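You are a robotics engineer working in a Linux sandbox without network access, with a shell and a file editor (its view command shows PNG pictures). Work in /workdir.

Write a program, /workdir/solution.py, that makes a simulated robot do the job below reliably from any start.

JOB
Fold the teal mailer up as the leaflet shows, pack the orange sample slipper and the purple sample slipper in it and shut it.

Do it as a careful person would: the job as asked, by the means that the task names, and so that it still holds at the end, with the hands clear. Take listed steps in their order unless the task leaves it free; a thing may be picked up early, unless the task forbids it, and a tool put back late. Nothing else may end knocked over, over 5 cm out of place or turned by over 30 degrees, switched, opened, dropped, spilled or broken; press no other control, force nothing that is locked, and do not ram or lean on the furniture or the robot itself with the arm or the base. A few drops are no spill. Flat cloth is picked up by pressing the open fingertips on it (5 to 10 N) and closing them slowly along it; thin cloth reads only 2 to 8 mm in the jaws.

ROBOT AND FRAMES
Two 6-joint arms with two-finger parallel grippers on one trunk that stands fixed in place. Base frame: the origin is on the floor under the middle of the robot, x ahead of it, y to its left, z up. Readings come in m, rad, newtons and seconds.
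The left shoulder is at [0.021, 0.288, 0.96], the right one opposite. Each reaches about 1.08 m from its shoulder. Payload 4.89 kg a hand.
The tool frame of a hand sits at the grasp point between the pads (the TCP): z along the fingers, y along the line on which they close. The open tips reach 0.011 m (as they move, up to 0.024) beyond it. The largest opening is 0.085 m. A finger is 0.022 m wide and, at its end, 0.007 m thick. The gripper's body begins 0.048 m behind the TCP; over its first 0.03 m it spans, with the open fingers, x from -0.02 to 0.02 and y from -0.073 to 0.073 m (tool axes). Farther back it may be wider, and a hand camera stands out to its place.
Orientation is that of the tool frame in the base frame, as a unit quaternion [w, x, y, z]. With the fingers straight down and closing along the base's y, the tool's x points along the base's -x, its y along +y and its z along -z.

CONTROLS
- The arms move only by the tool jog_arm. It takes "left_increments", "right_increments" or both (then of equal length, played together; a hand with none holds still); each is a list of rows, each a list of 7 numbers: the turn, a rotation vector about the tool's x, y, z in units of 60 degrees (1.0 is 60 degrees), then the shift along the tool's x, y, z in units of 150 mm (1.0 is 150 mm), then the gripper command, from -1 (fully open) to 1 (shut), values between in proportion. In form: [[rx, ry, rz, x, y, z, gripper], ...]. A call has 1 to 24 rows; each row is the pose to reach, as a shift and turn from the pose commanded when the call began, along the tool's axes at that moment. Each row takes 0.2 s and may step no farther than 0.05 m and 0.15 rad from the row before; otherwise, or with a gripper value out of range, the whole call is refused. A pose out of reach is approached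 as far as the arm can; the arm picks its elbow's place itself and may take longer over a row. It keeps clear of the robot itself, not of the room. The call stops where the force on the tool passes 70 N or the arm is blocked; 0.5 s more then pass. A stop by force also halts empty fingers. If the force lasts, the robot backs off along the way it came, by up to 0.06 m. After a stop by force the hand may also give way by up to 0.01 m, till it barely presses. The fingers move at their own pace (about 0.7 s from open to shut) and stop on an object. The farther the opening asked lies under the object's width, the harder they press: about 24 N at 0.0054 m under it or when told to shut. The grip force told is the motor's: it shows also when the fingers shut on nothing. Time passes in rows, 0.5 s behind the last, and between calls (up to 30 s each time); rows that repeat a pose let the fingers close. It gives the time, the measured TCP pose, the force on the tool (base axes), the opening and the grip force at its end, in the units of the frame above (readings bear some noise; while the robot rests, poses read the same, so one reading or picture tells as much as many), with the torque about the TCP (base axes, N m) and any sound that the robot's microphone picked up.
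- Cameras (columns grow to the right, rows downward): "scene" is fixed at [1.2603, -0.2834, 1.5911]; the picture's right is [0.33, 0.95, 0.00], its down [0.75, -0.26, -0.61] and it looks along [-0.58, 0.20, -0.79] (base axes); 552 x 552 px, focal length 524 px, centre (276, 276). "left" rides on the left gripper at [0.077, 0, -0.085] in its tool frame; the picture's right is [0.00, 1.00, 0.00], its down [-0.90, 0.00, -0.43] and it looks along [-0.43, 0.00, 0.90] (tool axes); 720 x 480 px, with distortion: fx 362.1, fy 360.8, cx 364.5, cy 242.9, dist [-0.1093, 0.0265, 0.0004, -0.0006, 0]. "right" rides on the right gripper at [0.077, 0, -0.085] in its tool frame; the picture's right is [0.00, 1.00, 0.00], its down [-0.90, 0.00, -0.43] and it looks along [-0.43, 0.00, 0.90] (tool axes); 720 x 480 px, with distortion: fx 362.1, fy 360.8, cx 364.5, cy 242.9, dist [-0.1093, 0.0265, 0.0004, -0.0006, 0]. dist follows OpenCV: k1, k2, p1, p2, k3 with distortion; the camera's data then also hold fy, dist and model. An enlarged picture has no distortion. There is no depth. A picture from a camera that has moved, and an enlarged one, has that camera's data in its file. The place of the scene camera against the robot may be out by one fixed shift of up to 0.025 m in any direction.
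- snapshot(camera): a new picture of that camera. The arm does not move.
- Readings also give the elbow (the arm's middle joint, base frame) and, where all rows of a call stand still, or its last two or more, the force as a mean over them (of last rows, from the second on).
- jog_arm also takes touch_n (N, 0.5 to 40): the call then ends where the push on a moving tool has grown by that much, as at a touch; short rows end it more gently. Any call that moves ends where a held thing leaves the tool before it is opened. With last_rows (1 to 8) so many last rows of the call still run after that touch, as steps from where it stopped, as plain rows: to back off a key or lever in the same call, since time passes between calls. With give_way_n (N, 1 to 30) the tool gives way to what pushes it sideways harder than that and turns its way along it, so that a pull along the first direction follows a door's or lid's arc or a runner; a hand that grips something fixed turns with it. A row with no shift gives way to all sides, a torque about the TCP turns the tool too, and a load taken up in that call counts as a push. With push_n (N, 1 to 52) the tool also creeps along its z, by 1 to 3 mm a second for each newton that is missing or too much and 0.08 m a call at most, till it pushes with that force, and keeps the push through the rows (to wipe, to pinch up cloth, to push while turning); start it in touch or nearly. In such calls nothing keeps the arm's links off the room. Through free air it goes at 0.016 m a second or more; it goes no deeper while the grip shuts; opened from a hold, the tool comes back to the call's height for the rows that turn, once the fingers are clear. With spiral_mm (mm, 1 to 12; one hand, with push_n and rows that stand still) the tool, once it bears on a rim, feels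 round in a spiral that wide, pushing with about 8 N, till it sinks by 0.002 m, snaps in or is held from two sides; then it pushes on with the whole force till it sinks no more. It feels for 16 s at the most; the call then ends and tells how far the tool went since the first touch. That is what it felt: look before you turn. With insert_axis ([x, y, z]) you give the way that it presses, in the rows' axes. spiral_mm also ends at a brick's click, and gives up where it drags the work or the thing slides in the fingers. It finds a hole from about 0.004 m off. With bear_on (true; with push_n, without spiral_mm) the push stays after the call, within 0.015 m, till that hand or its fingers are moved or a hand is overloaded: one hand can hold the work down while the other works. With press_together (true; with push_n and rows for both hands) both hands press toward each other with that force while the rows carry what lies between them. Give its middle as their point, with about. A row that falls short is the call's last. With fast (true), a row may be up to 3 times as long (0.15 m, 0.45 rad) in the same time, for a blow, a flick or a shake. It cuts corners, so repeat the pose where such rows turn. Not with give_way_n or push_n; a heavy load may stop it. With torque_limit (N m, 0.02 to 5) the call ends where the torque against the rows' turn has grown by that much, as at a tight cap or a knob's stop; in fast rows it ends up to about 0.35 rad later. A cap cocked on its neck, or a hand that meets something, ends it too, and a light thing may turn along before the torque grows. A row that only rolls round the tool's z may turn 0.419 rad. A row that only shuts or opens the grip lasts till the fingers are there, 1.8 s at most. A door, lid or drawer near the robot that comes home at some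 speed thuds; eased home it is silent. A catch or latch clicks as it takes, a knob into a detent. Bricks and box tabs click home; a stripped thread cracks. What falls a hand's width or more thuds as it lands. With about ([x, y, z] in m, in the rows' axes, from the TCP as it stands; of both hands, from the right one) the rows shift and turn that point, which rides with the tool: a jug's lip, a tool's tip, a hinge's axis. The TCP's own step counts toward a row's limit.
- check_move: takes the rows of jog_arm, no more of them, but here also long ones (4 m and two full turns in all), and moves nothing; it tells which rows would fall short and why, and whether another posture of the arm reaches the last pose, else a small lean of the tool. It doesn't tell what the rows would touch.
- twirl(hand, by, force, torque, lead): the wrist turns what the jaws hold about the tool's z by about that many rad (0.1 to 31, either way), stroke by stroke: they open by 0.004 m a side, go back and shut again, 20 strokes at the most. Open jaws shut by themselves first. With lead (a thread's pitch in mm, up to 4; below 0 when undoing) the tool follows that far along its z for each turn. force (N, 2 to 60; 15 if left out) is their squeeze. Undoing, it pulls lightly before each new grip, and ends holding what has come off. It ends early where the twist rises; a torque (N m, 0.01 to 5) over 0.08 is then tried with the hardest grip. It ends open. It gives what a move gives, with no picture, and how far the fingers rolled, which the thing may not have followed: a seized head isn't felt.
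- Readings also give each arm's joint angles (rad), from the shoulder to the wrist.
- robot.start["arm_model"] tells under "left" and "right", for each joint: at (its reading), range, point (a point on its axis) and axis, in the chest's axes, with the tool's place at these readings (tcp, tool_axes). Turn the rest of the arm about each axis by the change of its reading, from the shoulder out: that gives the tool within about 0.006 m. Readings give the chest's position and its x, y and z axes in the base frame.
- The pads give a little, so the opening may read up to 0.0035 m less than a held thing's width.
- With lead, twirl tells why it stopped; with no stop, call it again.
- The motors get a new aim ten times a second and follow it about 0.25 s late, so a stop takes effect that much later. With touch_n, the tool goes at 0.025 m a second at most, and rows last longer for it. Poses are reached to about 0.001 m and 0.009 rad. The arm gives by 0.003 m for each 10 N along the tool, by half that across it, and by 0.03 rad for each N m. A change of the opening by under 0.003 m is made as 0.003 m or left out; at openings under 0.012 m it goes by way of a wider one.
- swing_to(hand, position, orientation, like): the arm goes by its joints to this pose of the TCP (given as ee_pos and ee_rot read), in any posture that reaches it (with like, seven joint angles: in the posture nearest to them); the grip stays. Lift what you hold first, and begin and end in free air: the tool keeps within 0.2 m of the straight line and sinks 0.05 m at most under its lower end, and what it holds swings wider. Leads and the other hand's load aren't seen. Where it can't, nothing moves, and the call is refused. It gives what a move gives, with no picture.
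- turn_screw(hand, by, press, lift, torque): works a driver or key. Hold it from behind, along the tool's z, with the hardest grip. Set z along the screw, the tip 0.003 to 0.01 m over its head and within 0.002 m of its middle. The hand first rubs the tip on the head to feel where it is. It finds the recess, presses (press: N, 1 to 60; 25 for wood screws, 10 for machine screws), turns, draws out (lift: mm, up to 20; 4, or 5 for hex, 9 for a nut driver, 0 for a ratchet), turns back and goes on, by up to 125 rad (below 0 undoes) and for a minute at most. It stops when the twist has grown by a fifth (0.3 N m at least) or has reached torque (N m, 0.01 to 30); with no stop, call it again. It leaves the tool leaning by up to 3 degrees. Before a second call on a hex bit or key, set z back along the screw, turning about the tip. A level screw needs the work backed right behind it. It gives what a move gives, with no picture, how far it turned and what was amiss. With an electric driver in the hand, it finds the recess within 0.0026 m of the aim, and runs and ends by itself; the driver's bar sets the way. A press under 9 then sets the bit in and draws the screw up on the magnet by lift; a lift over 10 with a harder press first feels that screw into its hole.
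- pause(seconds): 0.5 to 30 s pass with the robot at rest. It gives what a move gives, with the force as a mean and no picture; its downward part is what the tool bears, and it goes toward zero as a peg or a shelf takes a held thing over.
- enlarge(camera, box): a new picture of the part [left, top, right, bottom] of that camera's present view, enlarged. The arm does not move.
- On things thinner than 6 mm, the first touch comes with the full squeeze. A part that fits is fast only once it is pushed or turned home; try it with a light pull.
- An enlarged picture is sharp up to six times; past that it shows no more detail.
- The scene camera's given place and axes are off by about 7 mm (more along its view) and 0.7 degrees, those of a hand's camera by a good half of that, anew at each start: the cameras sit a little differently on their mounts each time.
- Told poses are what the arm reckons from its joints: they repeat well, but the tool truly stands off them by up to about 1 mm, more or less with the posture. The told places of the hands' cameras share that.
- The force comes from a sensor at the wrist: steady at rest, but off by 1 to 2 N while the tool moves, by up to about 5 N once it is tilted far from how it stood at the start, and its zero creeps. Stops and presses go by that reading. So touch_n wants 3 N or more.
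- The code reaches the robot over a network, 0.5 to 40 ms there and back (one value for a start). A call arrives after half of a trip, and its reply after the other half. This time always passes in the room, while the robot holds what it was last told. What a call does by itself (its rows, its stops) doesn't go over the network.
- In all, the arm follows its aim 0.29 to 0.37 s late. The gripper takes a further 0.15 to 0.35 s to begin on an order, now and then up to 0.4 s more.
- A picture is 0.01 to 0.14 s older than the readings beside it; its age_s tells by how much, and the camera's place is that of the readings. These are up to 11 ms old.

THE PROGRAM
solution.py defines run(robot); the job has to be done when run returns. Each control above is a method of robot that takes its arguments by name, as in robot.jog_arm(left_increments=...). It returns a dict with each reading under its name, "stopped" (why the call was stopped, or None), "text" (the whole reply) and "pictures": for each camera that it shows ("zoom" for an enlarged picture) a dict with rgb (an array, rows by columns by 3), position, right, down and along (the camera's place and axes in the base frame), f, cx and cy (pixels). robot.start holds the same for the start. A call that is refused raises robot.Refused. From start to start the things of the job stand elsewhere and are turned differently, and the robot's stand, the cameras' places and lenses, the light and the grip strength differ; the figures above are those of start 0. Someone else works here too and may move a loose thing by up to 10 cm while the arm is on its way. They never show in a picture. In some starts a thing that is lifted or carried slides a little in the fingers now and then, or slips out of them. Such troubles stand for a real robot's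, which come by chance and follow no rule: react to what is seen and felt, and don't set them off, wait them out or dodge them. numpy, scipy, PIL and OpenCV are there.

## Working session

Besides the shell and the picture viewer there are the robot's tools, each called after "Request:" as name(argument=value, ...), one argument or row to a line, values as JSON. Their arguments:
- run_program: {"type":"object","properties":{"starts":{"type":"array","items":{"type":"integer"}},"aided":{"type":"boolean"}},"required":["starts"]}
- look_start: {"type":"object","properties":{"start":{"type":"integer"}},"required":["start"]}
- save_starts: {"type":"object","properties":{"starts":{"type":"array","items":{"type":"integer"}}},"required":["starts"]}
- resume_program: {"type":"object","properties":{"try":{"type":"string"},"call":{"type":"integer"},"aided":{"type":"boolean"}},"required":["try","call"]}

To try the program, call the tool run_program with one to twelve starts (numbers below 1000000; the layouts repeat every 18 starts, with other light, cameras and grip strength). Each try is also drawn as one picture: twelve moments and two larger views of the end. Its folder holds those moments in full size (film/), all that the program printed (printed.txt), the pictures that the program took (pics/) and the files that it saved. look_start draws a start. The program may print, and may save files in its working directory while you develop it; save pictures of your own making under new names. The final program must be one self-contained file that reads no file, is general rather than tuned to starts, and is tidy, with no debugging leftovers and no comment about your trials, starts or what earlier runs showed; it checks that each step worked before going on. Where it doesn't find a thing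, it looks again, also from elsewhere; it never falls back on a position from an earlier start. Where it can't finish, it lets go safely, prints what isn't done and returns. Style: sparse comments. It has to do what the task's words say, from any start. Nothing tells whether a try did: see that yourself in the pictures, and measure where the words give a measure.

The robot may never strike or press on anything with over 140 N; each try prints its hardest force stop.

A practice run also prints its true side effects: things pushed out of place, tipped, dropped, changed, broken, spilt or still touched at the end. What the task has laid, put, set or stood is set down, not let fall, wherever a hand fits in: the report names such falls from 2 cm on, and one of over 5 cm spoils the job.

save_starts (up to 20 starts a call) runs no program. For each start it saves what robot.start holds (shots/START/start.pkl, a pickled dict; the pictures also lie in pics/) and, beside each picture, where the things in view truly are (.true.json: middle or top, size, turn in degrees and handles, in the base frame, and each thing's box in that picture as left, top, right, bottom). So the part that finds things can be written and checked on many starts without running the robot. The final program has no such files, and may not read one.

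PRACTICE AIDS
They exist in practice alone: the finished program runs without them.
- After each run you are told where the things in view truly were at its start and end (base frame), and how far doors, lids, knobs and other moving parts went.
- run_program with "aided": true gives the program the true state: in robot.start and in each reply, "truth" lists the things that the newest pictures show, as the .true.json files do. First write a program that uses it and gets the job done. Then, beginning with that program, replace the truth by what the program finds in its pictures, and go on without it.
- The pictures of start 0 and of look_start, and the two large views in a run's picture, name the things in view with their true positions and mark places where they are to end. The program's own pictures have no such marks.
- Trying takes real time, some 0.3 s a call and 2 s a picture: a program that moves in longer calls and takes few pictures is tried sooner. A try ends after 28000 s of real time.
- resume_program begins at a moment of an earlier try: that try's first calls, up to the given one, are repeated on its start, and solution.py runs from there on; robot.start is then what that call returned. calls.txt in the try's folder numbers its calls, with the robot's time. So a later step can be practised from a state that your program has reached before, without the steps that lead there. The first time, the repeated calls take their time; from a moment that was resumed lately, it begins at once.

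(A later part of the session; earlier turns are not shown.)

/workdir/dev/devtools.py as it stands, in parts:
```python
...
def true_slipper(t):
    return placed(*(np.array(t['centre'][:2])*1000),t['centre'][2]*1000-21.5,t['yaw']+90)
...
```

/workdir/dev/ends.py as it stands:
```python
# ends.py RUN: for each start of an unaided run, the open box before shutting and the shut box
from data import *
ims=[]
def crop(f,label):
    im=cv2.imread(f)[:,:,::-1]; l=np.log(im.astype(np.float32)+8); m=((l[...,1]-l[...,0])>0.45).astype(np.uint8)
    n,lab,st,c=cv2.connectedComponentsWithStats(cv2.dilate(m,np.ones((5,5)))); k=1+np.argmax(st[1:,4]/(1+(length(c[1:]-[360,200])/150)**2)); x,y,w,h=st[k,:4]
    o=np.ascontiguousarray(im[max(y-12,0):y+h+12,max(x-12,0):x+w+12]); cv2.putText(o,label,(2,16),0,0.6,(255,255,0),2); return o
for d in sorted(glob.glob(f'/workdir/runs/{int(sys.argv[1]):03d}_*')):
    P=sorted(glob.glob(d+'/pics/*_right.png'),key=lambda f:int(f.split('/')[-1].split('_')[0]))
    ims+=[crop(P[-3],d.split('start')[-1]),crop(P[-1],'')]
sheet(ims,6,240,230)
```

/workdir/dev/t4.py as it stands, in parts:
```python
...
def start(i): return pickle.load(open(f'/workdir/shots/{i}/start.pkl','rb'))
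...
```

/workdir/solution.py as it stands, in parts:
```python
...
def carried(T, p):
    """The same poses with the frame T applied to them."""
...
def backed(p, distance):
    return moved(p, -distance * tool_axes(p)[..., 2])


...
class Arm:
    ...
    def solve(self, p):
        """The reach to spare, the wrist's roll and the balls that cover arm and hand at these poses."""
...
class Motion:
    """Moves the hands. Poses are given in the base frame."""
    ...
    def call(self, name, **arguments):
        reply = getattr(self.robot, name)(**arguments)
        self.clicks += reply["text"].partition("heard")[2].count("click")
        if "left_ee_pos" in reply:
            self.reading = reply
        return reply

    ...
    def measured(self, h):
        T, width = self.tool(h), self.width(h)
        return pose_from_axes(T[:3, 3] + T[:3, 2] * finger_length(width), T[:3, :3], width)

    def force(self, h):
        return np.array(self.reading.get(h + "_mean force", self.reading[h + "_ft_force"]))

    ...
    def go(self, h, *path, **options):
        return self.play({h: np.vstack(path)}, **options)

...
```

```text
truly, parts that move: teal mailer left lid wing turns from 90 (shut) to 0 (open) degrees: 0 at the start, 0 to 172 on the way, 90.5 at the end; teal mailer tuck flap turns from 90 (shut) to 0 (open) degrees: -0 at the start, -0 to 108.7 on the way, 88.5 at the end; teal mailer lid turns from 90 (shut) to 0 (open) degrees: -0 at the start, -9 to 91.1 on the way, 91.1 at the end; teal mailer left front ear turns from 90 (shut) to 0 (open) degrees: -0 at the start, -78.9 to 169.5 on the way, 89.6 at the end; teal mailer left back ear turns from 90 (shut) to 0 (open) degrees: 0 at the start, -60.9 to 165.1 on the way, 89.6 at the end; teal mailer left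 inner wall turns from 90 (shut) to 0 (open) degrees: 0 at the start, 0 to 107.3 on the way, 90.9 at the end; teal mailer left wall top turns from 90 (shut) to 0 (open) degrees: 0 at the start, 0 to 99 on the way, 88.5 at the end; teal mailer left outer wall turns from 90 (shut) to 0 (open) degrees: 0 at the start, -0.1 to 90.4 on the way, 89.6 at the end
folding the front wall: a move was stopped (stopped in row 13 (left hand): the held thing left the tool; the commanded pose is now the measured one)
The mailer is folded, packed and shut.

start 141: the program ran to its end; ended at 975 s after 514 calls; force stops 0; side effects: none; picture: runs/071_start141/film.png
truly, at the start (base frame, m): teal mailer middle [0.729, 0.195, 0.741], turned 35.0 degrees; orange sample slipper middle [0.405, 0.159, 0.761], turned 123.0 degrees; teal mailer inside top [0.727, 0.198, 0.743], turned 35.0 degrees; purple sample slipper middle [1.037, 0.318, 0.761], turned -74.0 degrees; mailer leaflet middle [0.652, 0.613, 0.873], turned 4.0 degrees; teal mailer tuck flap middle [0.561, 0.435, 0.741], turned to -0.0 degrees (shut 90.0, open 0.0); teal mailer lid middle [0.615, 0.357, 0.741], turned to -0.0 degrees (shut 90.0, open 0.0); teal mailer left lid wing middle [0.521, 0.293, 0.741], turned to 0.0 degrees (shut 90.0, open 0.0); teal mailer right lid wing middle [0.708, 0.424, 0.741], turned to 0.0 degrees (shut 90.0, open 0.0); teal mailer left inner wall middle [0.562, 0.077, 0.741], turned to 0.0 degrees (shut 90.0, open 0.0); teal mailer back wall middle [0.672, 0.277, 0.741], turned to -0.0 degrees (shut 90.0, open 0.0); teal mailer left wall top middle [0.591, 0.098, 0.741], turned to 0.0 degrees (shut 90.0, open 0.0); teal mailer left front ear middle [0.681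, 0.041, 0.741], turned to -0.0 degrees (shut 90.0, open 0.0); teal mailer left outer wall middle [0.62, 0.118, 0.741], turned to 0.0 degrees (shut 90.0, open 0.0); teal mailer left back ear middle [0.568, 0.202, 0.741], turned to 0.0 degrees (shut 90.0, open 0.0); teal mailer right back ear middle [0.777, 0.349, 0.741], turned to 0.0 degrees (shut 90.0, open 0.0)
truly, at the end (base frame, m): teal mailer middle [0.451, 0.101, 0.741], turned -90.0 degrees; teal mailer right wall top middle [0.451, 0.003, 0.807], turned to 86.9 degrees (shut 90.0, open 0.0); teal mailer left wall top middle [0.451, 0.198, 0.807], turned to 88.0 degrees (shut 90.0, open 0.0); teal mailer right lid wing middle [0.451, 0.012, 0.78], turned to 90.9 degrees (shut 90.0, open 0.0); teal mailer left lid wing middle [0.451, 0.19, 0.78], turned to 90.6 degrees (shut 90.0, open 0.0); teal mailer right outer wall middle [0.451, 0.0, 0.774], turned to 89.6 degrees (shut 90.0, open 0.0); teal mailer right inner wall middle [0.451, 0.007, 0.775], turned to 92.4 degrees (shut 90.0, open 0.0); teal mailer left outer wall middle [0.451, 0.202, 0.774], turned to 89.6 degrees (shut 90.0, open 0.0); teal mailer left inner wall middle [0.451, 0.195, 0.775], turned to 91.4 degrees (shut 90.0, open 0.0); teal mailer lid middle [0.452, 0.101, 0.804], turned to 91.1 degrees (shut 90.0, open 0.0); teal mailer right back ear middle [0.487, 0.003, 0.772], turned to 89.6 degrees (shut 90.0, open 0.0); teal mailer front wall middle [0.383, 0.101, 0.774], turned to 89.3 degrees (shut 90.0, open 0.0); teal mailer tuck flap middle [0.386, 0.101, 0.773], turned to 88.5 degrees (shut 90.0, open 0.0); teal mailer back wall middle [0.518, 0.101, 0.774], turned to 90.9 degrees (shut 90.0, open 0.0)
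truly, parts that move: teal mailer tuck flap turns from 90 (shut) to 0 (open) degrees: -0 at the start, -0 to 109.8 on the way, 88.5 at the end; teal mailer lid turns from 90 (shut) to 0 (open) degrees: -0 at the start, -12 to 91.1 on the way, 91.1 at the end; teal mailer left lid wing turns from 90 (shut) to 0 (open) degrees: 0 at the start, 0 to 171.9 on the way, 90.6 at the end; teal mailer right lid wing turns from 90 (shut) to 0 (open) degrees: 0 at the start, 0 to 172 on the way, 90.9 at the end; teal mailer left inner wall turns from 90 (shut) to 0 (open) degrees: 0 at the start, 0 to 110.3 on the way, 91.4 at the end; teal mailer back wall turns from 90 (shut) to 0 (open) degrees: -0 at the start, -0 to 161.8 on the way, 90.9 at the end; teal mailer left wall top turns from 90 (shut) to 0 (open) degrees: 0 at the start, 0 to 98.7 on the way, 88 at the end; teal mailer left front ear turns from 90 (shut) to 0 (open) degrees: -0 at the start, -78.9 to 170.4 on the way, 89.6 at the end
folding the front wall: a move was stopped (stopped in row 5 (left hand): the held thing left the tool; the commanded pose is now the measured one)
The mailer is folded, packed and shut.
```

```bash
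cd /workdir; cmp solution.py dev/solution_071.py && echo same; python3 dev/ends.py 071; grep -n -i "limit" -B12 -A6 runs/071_start138/calls.txt | cut -c1-260
```

```text
same
```

View /workdir/pics/t.png

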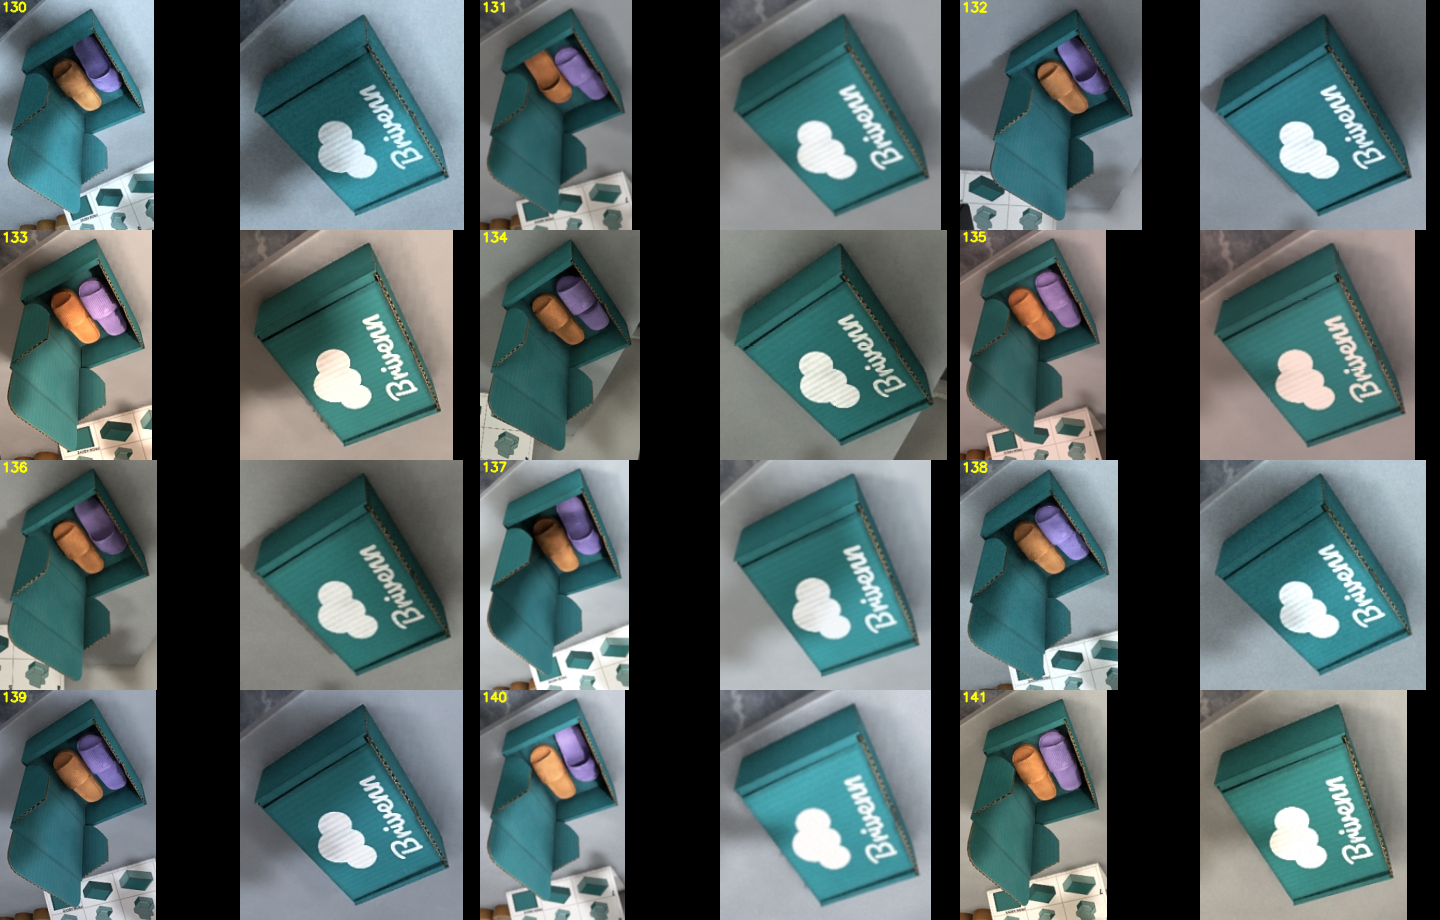

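```bash
cd /workdir; ls runs/071_start138 runs/071_start138/pics | head -130 | tr '\n' ' '; echo; sed -n '1,4p;335,400p' runs/071_start138/calls.txt | cut -c1-200; cat dev/resume.py; cat dev/mz.py
```

```text
runs/071_start138: calls.txt film film.png pics printed.txt solution.py  runs/071_start138/pics: 000_left.json 000_left.png 000_right.json 000_right.png 000_scene.json 000_scene.png 002_scene.json 002_scene.png 003_left.json 003_left.png 004_right.json 004_right.png 007_left.json 007_left.png 010_left.json 010_left.png 014_right.json 014_right.png 017_right.json 017_right.png 019_left.json 019_left.png 020_right.json 020_right.png 021_zoom.json 021_zoom.png 024_left.json 024_left.png 025_right.json 025_right.png 026_zoom.json 026_zoom.png 032_left.json 032_left.png 033_right.json 033_right.png 034_zoom.json 034_zoom.png 038_left.json 038_left.png 039_right.json 039_right.png 040_zoom.json 040_zoom.png 056_left.json 056_left.png 057_right.json 057_right.png 058_zoom.json 058_zoom.png 061_left.json 061_left.png 062_right.json 062_right.png 063_zoom.json 063_zoom.png 073_left.json 073_left.png 074_right.json 074_right.png 075_zoom.json 075_zoom.png 077_left.json 077_left.png 078_right.json 078_right.png 079_zoom.json 079_zoom.png 117_left.json 117_left.png 118_right.json 118_right.png 119_zoom.json 119_zoom.png 132_left.json 132_left.png 133_right.json 133_right.png 134_zoom.json 134_zoom.png 137_left.json 137_left.png 138_right.json 138_right.png 139_zoom.json 139_zoom.png 164_left.json 164_left.png 165_right.json 165_right.png 166_zoom.json 166_zoom.png 168_left.json 168_left.png 169_right.json 169_right.png 170_zoom.json 170_zoom.png 193_left.json 193_left.png 194_right.json 194_right.png 195_zoom.json 195_zoom.png 197_left.json 197_left.png 198_right.json 198_right.png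 199_zoom.json 199_zoom.png 214_left.json 214_left.png 215_right.json 215_right.png 216_zoom.json 216_zoom.png 218_left.json 218_left.png 219_right.json 219_right.png 220_zoom.json 
1 3.6 s jog_arm
2 3.6 s snapshot
3 3.6 s snapshot
4 3.7 s snapshot
335 582.1 s enlarge
336 583.9 s jog_arm
337 585.5 s jog_arm
338 586.9 s jog_arm
339 588.2 s jog_arm
340 591.7 s jog_arm
341 597.2 s jog_arm
342 601.4 s jog_arm
343 601.4 s snapshot
344 601.5 s snapshot
345 601.5 s enlarge
346 605.6 s jog_arm
347 611.0 s jog_arm
348 615.3 s jog_arm
349 615.3 s snapshot
350 615.4 s snapshot
351 615.4 s enlarge
352 617.1 s jog_arm
353 618.4 s jog_arm
354 620.7 s jog_arm
355 621.8 s jog_arm
356 627.2 s jog_arm
357 632.8 s jog_arm
358 634.1 s jog_arm
359 634.1 s snapshot
360 634.1 s snapshot
361 634.1 s enlarge
362 637.1 s jog_arm
363 639.8 s jog_arm
364 641.2 s jog_arm
365 642.5 s jog_arm
366 643.8 s jog_arm
367 647.2 s jog_arm
368 650.7 s jog_arm
369 650.7 s snapshot
370 650.8 s snapshot
371 650.8 s enlarge
372 655.3 s jog_arm
373 660.1 s jog_arm
374 660.1 s snapshot
375 660.1 s snapshot
376 660.2 s enlarge
377 661.9 s jog_arm
378 663.0 s jog_arm
379 665.4 s jog_arm
380 666.4 s jog_arm
381 671.9 s jog_arm
382 673.1 s jog_arm
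383 673.1 s snapshot
384 673.2 s snapshot
385 673.2 s enlarge
386 677.4 s jog_arm
387 680.2 s jog_arm
388 681.6 s jog_arm
389 682.9 s jog_arm
390 684.2 s jog_arm
391 687.6 s jog_arm
392 691.1 s jog_arm
393 694.6 s jog_arm
394 694.6 s snapshot
395 694.6 s snapshot
396 694.7 s enlarge
397 697.9 s jog_arm
398 697.9 s snapshot
399 697.9 s snapshot
400 698.0 s enlarge
# resume.py RUN START: lists the looks (call numbers); resumed(robot,cls,run,start,k) rebuilds the job there
from aided import *
import glob
def folder(run,start): return sorted(glob.glob(f'/workdir/data/{int(run):03d}_start{start}'))[-1]
class Proxy:
    def __init__(s,robot,start): s._r=robot; s.start=start
    def __getattr__(s,k): return getattr(s._r,k)
def resumed(robot,cls,run,start,k):
    d=folder(run,start); b=cls(Proxy(robot,pickle.load(open(d+'/start.pkl','rb')))); D=pickle.load(open(f'{d}/{k}.pkl','rb'))
    b.world.__dict__.update(D['after']); b.aim=D['aim']; b.__dict__.update(D['job']); b.n=D['n']; b.reading=D['shots'][-1]['reading']
    for n,c in b.cameras.items(): c.seat=D['seats'][n]
    b.scene=b.view('scene'); return b
if __name__=='__main__':
    d=folder(*sys.argv[1:3]); o=[]
    for k in range(len(glob.glob(d+'/*.pkl'))-1):
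        D=pickle.load(open(f'{d}/{k}.pkl','rb')); F=D['after']['folds']
        if D['kind']=='look': o.append(f"{k}@{D['n']}"+'s'*int(F['left inner']>80)+'s'*int(F['right inner']>80)+'w'*int(F['left wing']>80)+'w'*int(F['right wing']>80))
    print(*o)
import sys,glob
from PIL import Image, ImageDraw
# mz.py RUN START kind cols size [from] [to]: pictures of one kind (zoom/left/right) of a try
run=glob.glob(f'/workdir/runs/{int(sys.argv[1]):03d}_start{sys.argv[2]}')[0]
cols=int(sys.argv[4]); size=int(sys.argv[5]); a=int(sys.argv[6]) if sys.argv[6:] else 0; b=int(sys.argv[7]) if sys.argv[7:] else 9999
fs=sorted(f for k in sys.argv[3].split(',') for f in glob.glob(run+f'/pics/*_{k}.png') if a<=int(f.split('/')[-1].split('_')[0])<=b)
ims=[Image.open(f).convert('RGB') for f in fs]
ims=[im.resize((size,int(size*im.size[1]/im.size[0])),Image.LANCZOS) for im in ims]
h=max(im.size[1] for im in ims)
W=Image.new('RGB',(size*min(cols,len(ims)),h*((len(ims)+cols-1)//cols)))
for k,(f,im) in enumerate(zip(fs,ims)):
    ImageDraw.Draw(im).text((3,3),f.split('/')[-1],fill=(255,255,0))
    W.paste(im,(size*(k%cols),h*(k//cols)))
W.save('/workdir/pics/t.png')
```

```bash
cd /workdir; sed -n '305,345p' runs/071_start138/calls.txt | tr '\n' ';'; python3 dev/mz.py 71 138 left,zoom 4 420 330 365
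```

```text
305 530.5 s jog_arm;306 532.2 s jog_arm;307 534.6 s jog_arm;308 535.7 s jog_arm;309 537.6 s jog_arm;310 539.6 s jog_arm;311 541.9 s jog_arm;312 543.5 s jog_arm;313 545.0 s jog_arm;314 546.7 s jog_arm;315 548.1 s jog_arm;316 549.6 s jog_arm;317 551.0 s jog_arm;318 552.3 s jog_arm;319 554.0 s jog_arm;320 555.0 s jog_arm;321 556.5 s jog_arm;322 558.2 s jog_arm;323 559.0 s jog_arm;324 560.5 s jog_arm;325 564.0 s jog_arm;326 568.2 s jog_arm;327 568.3 s snapshot;328 568.3 s snapshot;329 568.3 s enlarge;330 572.3 s jog_arm;331 577.8 s jog_arm;332 582.1 s jog_arm;333 582.1 s snapshot;334 582.1 s snapshot;335 582.1 s enlarge;336 583.9 s jog_arm;337 585.5 s jog_arm;338 586.9 s jog_arm;339 588.2 s jog_arm;340 591.7 s jog_arm;341 597.2 s jog_arm;342 601.4 s jog_arm;343 601.4 s snapshot;344 601.5 s snapshot;345 601.5 s enlarge;Traceback (most recent call last):
  File "/workdir/dev/mz.py", line 9, in <module>
    h=max(im.size[1] for im in ims)
ValueError: max() iterable argument is empty
```

View /workdir/pics/t.png

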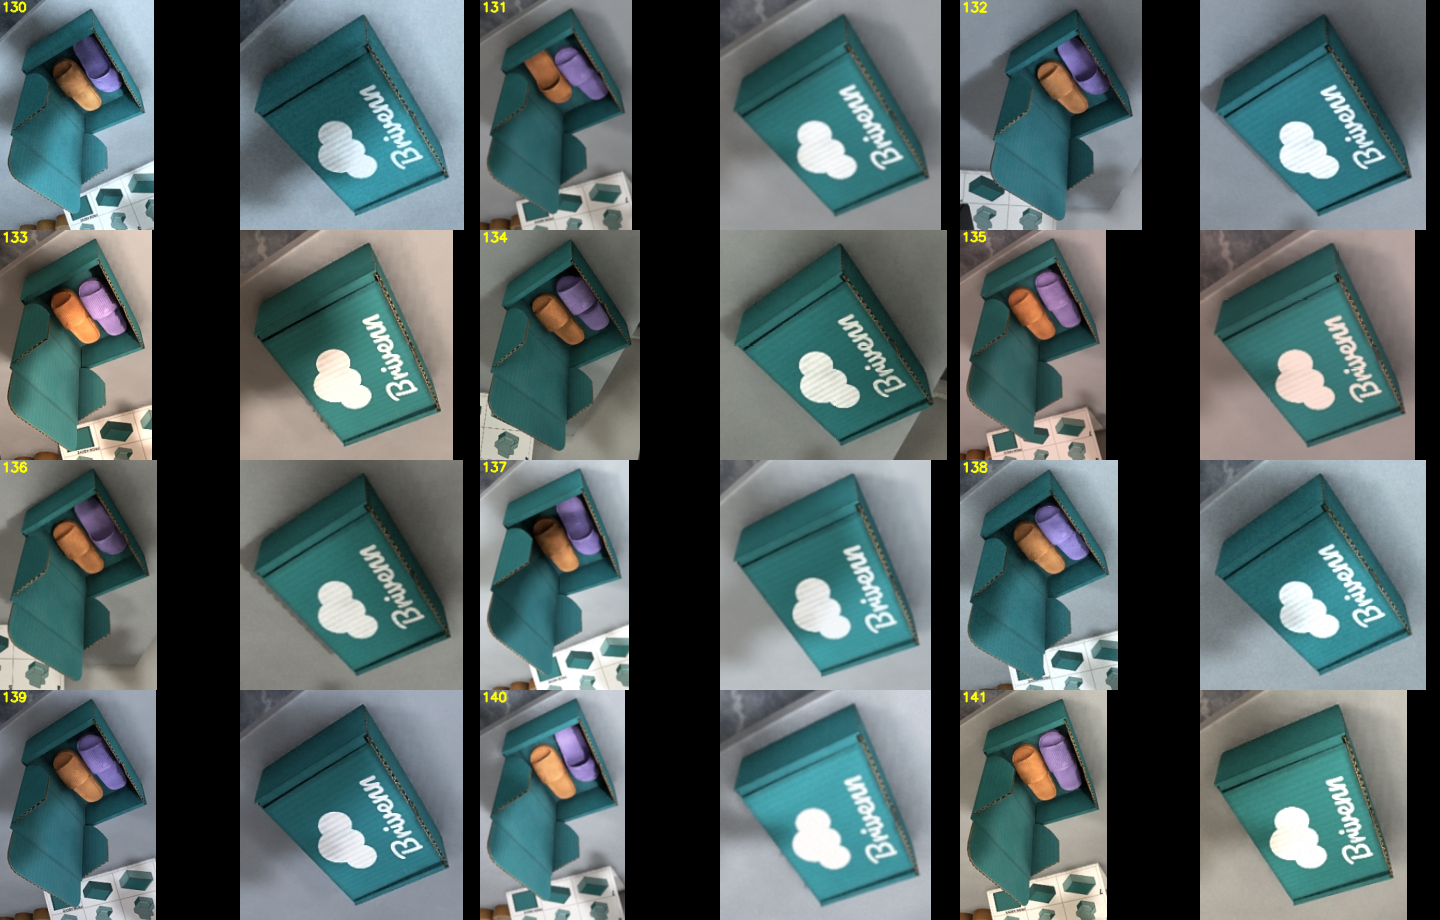

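```bash
cd /workdir; ls runs/071_start138/pics | grep zoom.png | tr '\n' ' '; echo; grep enlarge runs/071_start138/calls.txt | cut -d' ' -f1 | tr '\n' ' '; echo; ls runs | grep -E "start(12|30|102|120)$"; grep -n "passed its limit" -B8 -A4 runs/054_start30/log.txt | cut -c1-330
```

```text
021_zoom.png 026_zoom.png 034_zoom.png 040_zoom.png 058_zoom.png 063_zoom.png 075_zoom.png 079_zoom.png 119_zoom.png 134_zoom.png 139_zoom.png 166_zoom.png 170_zoom.png 195_zoom.png 199_zoom.png 216_zoom.png 220_zoom.png 238_zoom.png 243_zoom.png 259_zoom.png 263_zoom.png 315_zoom.png 320_zoom.png 371_zoom.png 378_zoom.png 388_zoom.png 395_zoom.png 405_zoom.png 416_zoom.png 421_zoom.png 430_zoom.png 442_zoom.png 446_zoom.png 461_zoom.png 465_zoom.png 480_zoom.png 484_zoom.png 516_zoom.png 
17 21 28 33 47 51 61 65 98 111 115 139 143 165 169 184 188 204 209 223 227 276 280 329 335 345 351 361 371 376 385 396 400 414 418 432 436 467 
054_start30
058_start102
066_start120
404-#349 travel<take L[-264.  -108.6  176. ] f[0.  0.6 0.4] w79 F=89 B=89 lfe=90 lbe=90 lO=90 lT=85 lI=94 lW=5 rT=88 
405-#350 travel<take L[-324.4 -124.    66.6] f[ 0.6 -0.4 -0.2] w76 F=89 lfe=90 lbe=90 lO=90 lT=85 lI=94 lW=5 rT=88 
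406-#351 view<views snapshot left F=89 lfe=90 lbe=90 lO=90 lT=85 lI=94 lW=5 rT=88
407-#352 view<views snapshot right F=89 lfe=90 lbe=90 lO=90 lT=85 lI=94 lW=5 rT=88
408-#353 view<views enlarge scene F=89 lfe=90 lbe=90 lO=90 lT=85 lI=94 lW=5 rT=88
409-#354 take<take L[-323.3 -136.9   31.4] f[0.4 0.3 0.1] w76 F=89 lfe=90 lbe=90 lO=90 lT=85 lI=94 lW=5 rfe=90 rT=88 
410-#355 take<take L[-323.6 -141.8   20.2] f[ 0.3 -0.2  0.3] w76 F=89 lfe=90 lbe=90 lO=90 lT=85 lI=94 lW=5 rfe=90 rT=88 
411-   MOVED orange sample slipper [358. 299. 761.  -3.] -> [347. 306. 773. -14.] tilt 13
412:#356 take<take L[-321.9 -139.7   31.2] f[ 2.5 -0.3 14.6] w30 F=89 lfe=90 lbe=90 lO=90 lT=85 lI=94 lW=5 rfe=90 rT=88 STOP stopped in row 5 (left hand): the force on the tool passed its limit at 70 N (the readings
413-take26 (512,7,739.9,-89) err [0.5 0.9] 0.2 F:91 B:90 lfe:88 lbe:91 lO:90 lT:90/85 lI:90/94 lW:5 rfe:93/90 rbe:88 rO:90 rT:90 rI:90
414:TROUBLE packing the slippers Trouble('a move was stopped (stopped in row 5 (left hand): the force on the tool passed its limit at 70 N (the readings are from after the stop); the commanded pose is now the measured one)') pack move_slipper take take shift go play
415-   MOVED orange sample slipper [347. 306. 773. -14.] -> [347. 308. 761. -10.] tilt 0
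416-#357 come_free L[-321.1 -140.4   31.5] f[ 0.6 -0.2  0.3] w52 F=89 lfe=90 lbe=90 lO=90 lT=85 lI=94 lW=5 rfe=90 rT=88 
417-#358 come_free<step L[-320.1 -132.    59.1] f[ 0.3 -0.5 -0.5] w52 F=89 lfe=90 lbe=90 lO=90 lT=85 lI=94 lW=5 rfe=90 rT=88 
418-#359 travel<withdraw L[-218.3  -99.1  259. ] f[-0.9  1.3  0.2] w74 F=89 lfe=90 lbe=90 lO=90 lT=85 lI=94 lW=5 rfe=90 rT=88 
```

```bash
cd /workdir; python3 dev/mz.py 71 138 left,right,zoom 3 520 372 396
```

```text
(no output)
```

View /workdir/pics/t.png

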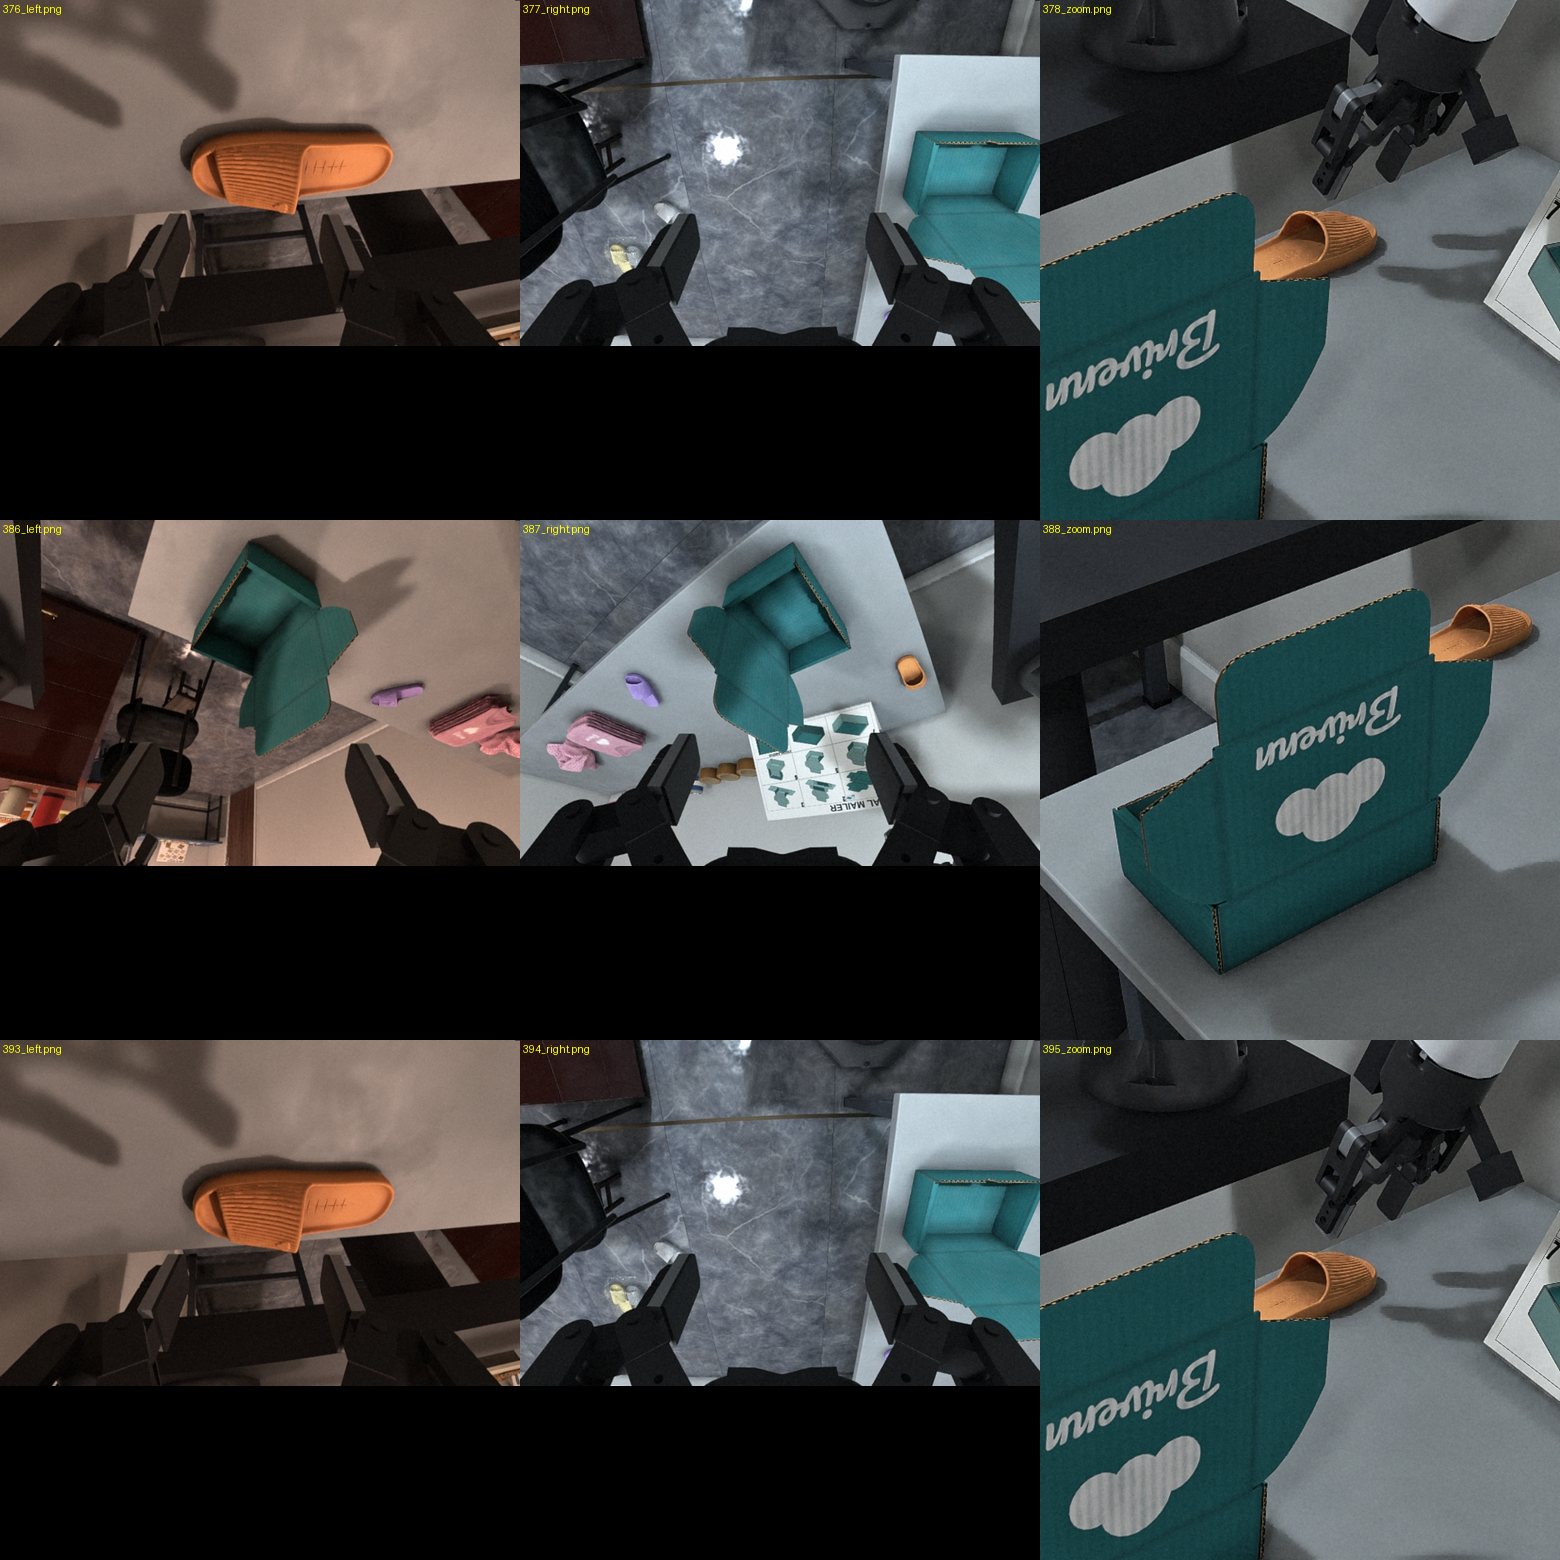

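```bash
cd /workdir; cat dev/build.py; grep -n "def true_slipper" -A8 dev/*.py | head -30; cat > dev/s_knock.py <<'E'
from t4 import *
from j_job import *
def run(robot):
    np.set_printoptions(precision=1,suppress=True,linewidth=170)
    b=Motion(robot); h='left'
    r=b.call('snapshot',camera='left'); t=[t for t in r['truth'] if 'orange' in t['name']][0]; print(t)
    S=true_slipper(t); inv=np.linalg.inv(S); b.aim[h][6]=64
    print('start',carried(inv,b.measured(h)),b.force(h),b.arms[h].solve(b.aim[h])[:2],np.degrees(robot.start['left_joint angles']))
    for k in range(6):
        try: b.go(h,backed(b.aim[h],-2),rest=1)
        except Trouble as e: print(e)
        print(carried(inv,b.measured(h)),b.force(h))
    b.call('snapshot',camera='left')
E
python3 dev/build.py s_knock; cat solution.py
```

```text
# build.py [dev]: solution.py = the parts in src/ joined, or the logging stub
import glob,re,sys
if sys.argv[1:]: s="import sys; sys.path.insert(0,'/workdir/dev')\nfrom %s import run\n"%('aided' if sys.argv[1]=='dev' else sys.argv[1])
else: s='\n\n\n'.join(re.sub(r'^from [a-j]_\w+ import \*\n','',open(f).read()).strip('\n') for f in sorted(glob.glob('/workdir/src/?_*.py')))+'\n'
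open('/workdir/solution.py','w').write(s)
dev/devtools.py:25:def true_slipper(t):
dev/devtools.py-26-    return placed(*(np.array(t['centre'][:2])*1000),t['centre'][2]*1000-21.5,t['yaw']+90)
dev/devtools.py-27-class Logged:
dev/devtools.py-28-    n=0; fresh={}; seen=None
dev/devtools.py-29-    def note(s,r):
dev/devtools.py-30-        if s.seen is None: s.seen={}
dev/devtools.py-31-        s.fresh={t['name']:t for t in r.get('truth',[])}; s.seen.update(s.fresh)
dev/devtools.py-32-    def angles(s):
dev/devtools.py-33-        o=' '.join(f"{c}={s.fresh['teal mailer '+k]['now']:.0f}" for k,(v,c) in NAMES.items() if 'teal mailer '+k in s.fresh and abs(s.fresh['teal mailer '+k]['now'])>1.5)
import sys; sys.path.insert(0,'/workdir/dev')
from s_knock import run
```

Request:
resume_program(
  try="071_start138",
  call=336,
  aided=true,
)

```text
start 138: the program ran to its end; ended at 590 s after 8 calls; force stops 0; side effects: gift sample orange is still touched; picture: runs/072_start138/film.png
truly, at the start (base frame, m): teal mailer middle [0.749, 0.092, 0.741], turned 41.0 degrees; orange sample slipper middle [0.415, -0.026, 0.761], turned 172.0 degrees; teal mailer inside top [0.747, 0.096, 0.743], turned 41.0 degrees; purple sample slipper middle [0.982, 0.007, 0.761], turned 149.0 degrees; teal mailer right lid wing middle [0.705, 0.318, 0.741], turned to 0.0 degrees (shut 90.0, open 0.0); mailer leaflet middle [0.707, 0.479, 0.873], turned -6.0 degrees; teal mailer lid middle [0.62, 0.243, 0.741], turned to 0.0 degrees (shut 90.0, open 0.0); teal mailer right back ear middle [0.782, 0.251, 0.741], turned to 0.0 degrees (shut 90.0, open 0.0); teal mailer back wall middle [0.684, 0.168, 0.741], turned to -0.0 degrees (shut 90.0, open 0.0); teal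 mailer tuck flap middle [0.558, 0.315, 0.741], turned to -0.0 degrees (shut 90.0, open 0.0); teal mailer right outer wall middle [0.851, 0.179, 0.741], turned to 0.0 degrees (shut 90.0, open 0.0); teal mailer left lid wing middle [0.533, 0.17, 0.741], turned to 0.0 degrees (shut 90.0, open 0.0); teal mailer right wall top middle [0.878, 0.203, 0.741], turned to 0.0 degrees (shut 90.0, open 0.0); teal mailer left inner wall middle [0.594, -0.041, 0.741], turned to 0.0 degrees (shut 90.0, open 0.0); teal mailer left back ear middle [0.588, 0.084, 0.741], turned to 0.0 degrees (shut 90.0, open 0.0); teal mailer right inner wall middle [0.905, 0.226, 0.741], turned to 0.0 degrees (shut 90.0, open 0.0)
truly, at the end (base frame, m): teal mailer middle [0.514, 0.01, 0.741], turned -90.0 degrees; orange sample slipper middle [0.357, 0.337, 0.76], turned 2.0 degrees; teal mailer inside top [0.518, 0.01, 0.743], turned -90.0 degrees; purple sample slipper middle [0.982, 0.007, 0.761], turned 149.0 degrees; teal mailer left outer wall middle [0.513, 0.111, 0.774], turned to 89.6 degrees (shut 90.0, open 0.0); teal mailer left wall top middle [0.513, 0.108, 0.807], turned to 85.1 degrees (shut 90.0, open 0.0); teal mailer left inner wall middle [0.513, 0.104, 0.775], turned to 94.2 degrees (shut 90.0, open 0.0); teal mailer left back ear middle [0.55, 0.108, 0.773], turned to 89.6 degrees (shut 90.0, open 0.0); teal mailer left lid wing middle [0.581, 0.125, 0.874], turned to 0.1 degrees (shut 90.0, open 0.0); mailer leaflet middle [0.707, 0.479, 0.873], turned -6.0 degrees; teal mailer right lid wing middle [0.582, -0.103, 0.874], turned to 0.9 degrees (shut 90.0, open 0.0); teal mailer front wall middle [0.446, 0.01, 0.774], turned to 89.3 degrees (shut 90.0, open 0.0); teal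 mailer right wall top middle [0.514, -0.087, 0.807], turned to 86.5 degrees (shut 90.0, open 0.0); teal mailer tuck flap middle [0.581, 0.011, 0.967], turned to 1.1 degrees (shut 90.0, open 0.0); teal mailer right outer wall middle [0.514, -0.091, 0.774], turned to 89.6 degrees (shut 90.0, open 0.0); teal mailer back wall middle [0.581, 0.011, 0.774], turned to 89.3 degrees (shut 90.0, open 0.0)
truly, parts that move: teal mailer right lid wing turns from 90 (shut) to 0 (open) degrees: 0 at the start, 0 to 12.3 on the way, 0.9 at the end; teal mailer lid turns from 90 (shut) to 0 (open) degrees: 0 at the start, -11.6 to 11.2 on the way, 0.6 at the end; teal mailer right back ear turns from 90 (shut) to 0 (open) degrees: 0 at the start, -72.1 to 163.7 on the way, 89.6 at the end; teal mailer back wall turns from 90 (shut) to 0 (open) degrees: -0 at the start, -0 to 161.7 on the way, 89.3 at the end; teal mailer tuck flap turns from 90 (shut) to 0 (open) degrees: -0 at the start, -0 to 1.4 on the way, 1.1 at the end; teal mailer right outer wall turns from 90 (shut) to 0 (open) degrees: 0 at the start, 0 to 90.4 on the way, 89.6 at the end; teal mailer left lid wing turns from 90 (shut) to 0 (open) degrees: 0 at the start, 0 to 0.1 on the way, 0.1 at the end; teal mailer right wall top turns from 90 (shut) to 0 (open) degrees: 0 at the start, -0.3 to 98.6 on the way, 86.5 at the end
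{'name': 'orange sample slipper', 'centre': [0.356, 0.337, 0.761], 'size': [0.055, 0.139, 0.041], 'yaw': 2.0, 'tilt': 0, 'foot_top_z': [0.74, 0.781]}
start [ 29.9  -5.   31.7   7.3 -20.3 -91.6  63.1] [-0.2 -1.3  0.7] (array([121.7]), array([-162.5])) [-17.6   8.3   0.  139.1 126.   88.5 162.5]
[ 29.3  -4.9  29.9   7.3 -20.3 -91.6  63.1] [-0.4 -0.7  0.8]
[ 30.1  -3.9  27.6   7.3 -20.3 -91.6  63.1] [ 0.  -1.2  0.3]
[ 29.2  -3.   25.7   7.3 -20.3 -91.6  63.1] [ 0.5 -1.3  0.5]
[ 28.9  -1.7  23.6   7.3 -20.3 -91.6  63.1] [ 0.5 -1.1  0.6]
[ 29.   -1.8  22.4   7.2 -20.2 -91.7  63.6] [-0.1 -0.8  4.9]
[ 28.4  -1.7  21.3   7.  -20.2 -91.5  63.6] [ 0.9 -0.3  2.4]
```

```bash
cd /workdir; cat > dev/s_knock.py <<'E'
from t4 import *
from j_job import *
def run(robot):
    np.set_printoptions(precision=1,suppress=True,linewidth=170)
    b=Motion(robot); h='left'
    r=b.call('snapshot',camera='left'); t=[t for t in r['truth'] if 'orange' in t['name']][0]
    S=true_slipper(t); inv=np.linalg.inv(S); b.aim[h][6]=64; p=b.aim[h].copy()
    for step,deep in [(6,12),(6,12),(6,13),(6,14),(6,15),(3,12),(3,13),(3,14),(3,15),(2,15)]:
        try: o=b.go(h,backed(p,-deep),step=step+1.6*(step==6),touch_n=12)
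        except Trouble as e: o=str(e)[:110]
        print(step,deep,o,carried(inv,b.measured(h))[:3],b.force(h))
        b.go(h,p,rest=1)
E
```

```text
(no output)
```

Request:
resume_program(
  try="071_start138",
  call=336,
  aided=true,
)

```text
start 138: the program ran to its end; ended at 610 s after 21 calls; force stops 0; side effects: none; picture: runs/073_start138/film.png
truly, at the start (base frame, m): teal mailer middle [0.749, 0.092, 0.741], turned 41.0 degrees; orange sample slipper middle [0.415, -0.026, 0.761], turned 172.0 degrees; teal mailer inside top [0.747, 0.096, 0.743], turned 41.0 degrees; purple sample slipper middle [0.982, 0.007, 0.761], turned 149.0 degrees; teal mailer right lid wing middle [0.705, 0.318, 0.741], turned to 0.0 degrees (shut 90.0, open 0.0); mailer leaflet middle [0.707, 0.479, 0.873], turned -6.0 degrees; teal mailer lid middle [0.62, 0.243, 0.741], turned to 0.0 degrees (shut 90.0, open 0.0); teal mailer right back ear middle [0.782, 0.251, 0.741], turned to 0.0 degrees (shut 90.0, open 0.0); teal mailer back wall middle [0.684, 0.168, 0.741], turned to -0.0 degrees (shut 90.0, open 0.0); teal mailer tuck flap middle [0.558, 0.315, 0.741], turned to -0.0 degrees (shut 90.0, open 0.0); teal mailer right outer wall middle [0.851, 0.179, 0.741], turned to 0.0 degrees (shut 90.0, open 0.0); teal mailer left lid wing middle [0.533, 0.17, 0.741], turned to 0.0 degrees (shut 90.0, open 0.0); teal mailer right wall top middle [0.878, 0.203, 0.741], turned to 0.0 degrees (shut 90.0, open 0.0); teal mailer left inner wall middle [0.594, -0.041, 0.741], turned to 0.0 degrees (shut 90.0, open 0.0); teal mailer left back ear middle [0.588, 0.084, 0.741], turned to 0.0 degrees (shut 90.0, open 0.0); teal mailer right inner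 wall middle [0.905, 0.226, 0.741], turned to 0.0 degrees (shut 90.0, open 0.0)
truly, at the end (base frame, m): teal mailer middle [0.514, 0.01, 0.741], turned -90.0 degrees; orange sample slipper middle [0.359, 0.334, 0.76], turned 6.0 degrees; teal mailer inside top [0.518, 0.01, 0.743], turned -90.0 degrees; purple sample slipper middle [0.982, 0.007, 0.761], turned 149.0 degrees; teal mailer left outer wall middle [0.513, 0.111, 0.774], turned to 89.6 degrees (shut 90.0, open 0.0); teal mailer left wall top middle [0.513, 0.108, 0.807], turned to 85.1 degrees (shut 90.0, open 0.0); teal mailer left inner wall middle [0.513, 0.104, 0.775], turned to 94.2 degrees (shut 90.0, open 0.0); teal mailer left back ear middle [0.55, 0.108, 0.773], turned to 89.6 degrees (shut 90.0, open 0.0); teal mailer left lid wing middle [0.581, 0.125, 0.874], turned to 0.1 degrees (shut 90.0, open 0.0); mailer leaflet middle [0.707, 0.479, 0.873], turned -6.0 degrees; teal mailer right lid wing middle [0.582, -0.103, 0.874], turned to 0.9 degrees (shut 90.0, open 0.0); teal mailer front wall middle [0.446, 0.01, 0.774], turned to 89.3 degrees (shut 90.0, open 0.0); teal mailer right wall top middle [0.514, -0.087, 0.807], turned to 86.5 degrees (shut 90.0, open 0.0); teal mailer tuck flap middle [0.581, 0.011, 0.967], turned to 1.1 degrees (shut 90.0, open 0.0); teal mailer right outer wall middle [0.514, -0.091, 0.774], turned to 89.6 degrees (shut 90.0, open 0.0); teal mailer back wall middle [0.581, 0.011, 0.774], turned to 89.3 degrees (shut 90.0, open 0.0)
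truly, parts that move: teal mailer right lid wing turns from 90 (shut) to 0 (open) degrees: 0 at the start, 0 to 0.9 on the way, 0.9 at the end; teal mailer lid turns from 90 (shut) to 0 (open) degrees: 0 at the start, 0 to 0 on the way, 0 at the end; teal mailer right back ear turns from 90 (shut) to 0 (open) degrees: 0 at the start, 0 to 0 on the way, 0 at the end; teal mailer back wall turns from 90 (shut) to 0 (open) degrees: -0 at the start, -0 to 89.3 on the way, 89.3 at the end; teal mailer tuck flap turns from 90 (shut) to 0 (open) degrees: -0 at the start, -0 to 1.1 on the way, 1.1 at the end; teal mailer right outer wall turns from 90 (shut) to 0 (open) degrees: 0 at the start, 0 to 89.6 on the way, 89.6 at the end; teal mailer left lid wing turns from 90 (shut) to 0 (open) degrees: 0 at the start, 0 to 0.1 on the way, 0.1 at the end; teal mailer right wall top turns from 90 (shut) to 0 (open) degrees: 0 at the start, 0 to 86.5 on the way, 86.5 at the end
6 12 False [28.7 -1.5 21.8] [-0.4 -0.8  5.2]
6 12 False [28.8 -1.3 21.8] [ 0.7 -0.5  4.9]
6 13 False [29.2 -1.3 21. ] [ 0.9 -0.3  5.8]
6 14 False [29.1 -1.  21. ] [-0.8  1.4  3.6]
6 15 True [29.1 -0.9 21. ] [-0.1 -1.7  4.4]
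3 12 False [28.5 -1.6 21.6] [1.1 0.2 6.2]
3 13 False [28.6 -1.6 21.4] [-0.1  0.4  9.2]
3 14 False [29.  -0.9 21.3] [-0.8  1.5  8.4]
3 15 False [29.3 -0.9 20.4] [-0.7  2.  11. ]
2 15 False [28.6 -1.2 20.6] [-0.2  1.6 10.4]
```

```bash
cd /workdir; python3 dev/build.py; cmp solution.py dev/solution_071.py && echo same; grep -n "#" solution.py | cut -c1-150; grep -n -E "open\(|print\(|pickle|import " solution.py
```

```text
same
91:# The mailer's own frame: x along its long side, y towards the lid, z up from the table.
174:# A hand's pose is six numbers and the opening: the fingertips' middle, the lean of the hand's
175:# body from upright along x and y, and the bearing of its camera side.
544:# The hands' paths, in the mailer's frame, for its right side; the left side's are their mirror images.
2:import contextlib
3:import copy
4:import functools
5:import itertools
6:import re
8:import cv2
9:import numpy as np
10:from scipy.spatial.distance import cdist
11:from scipy.spatial.transform import Rotation
2028:            print(f"{what}: {trouble}")
2148:    print("Not done: " + ", ".join(undone) if undone else "The mailer is folded, packed and shut.")
```

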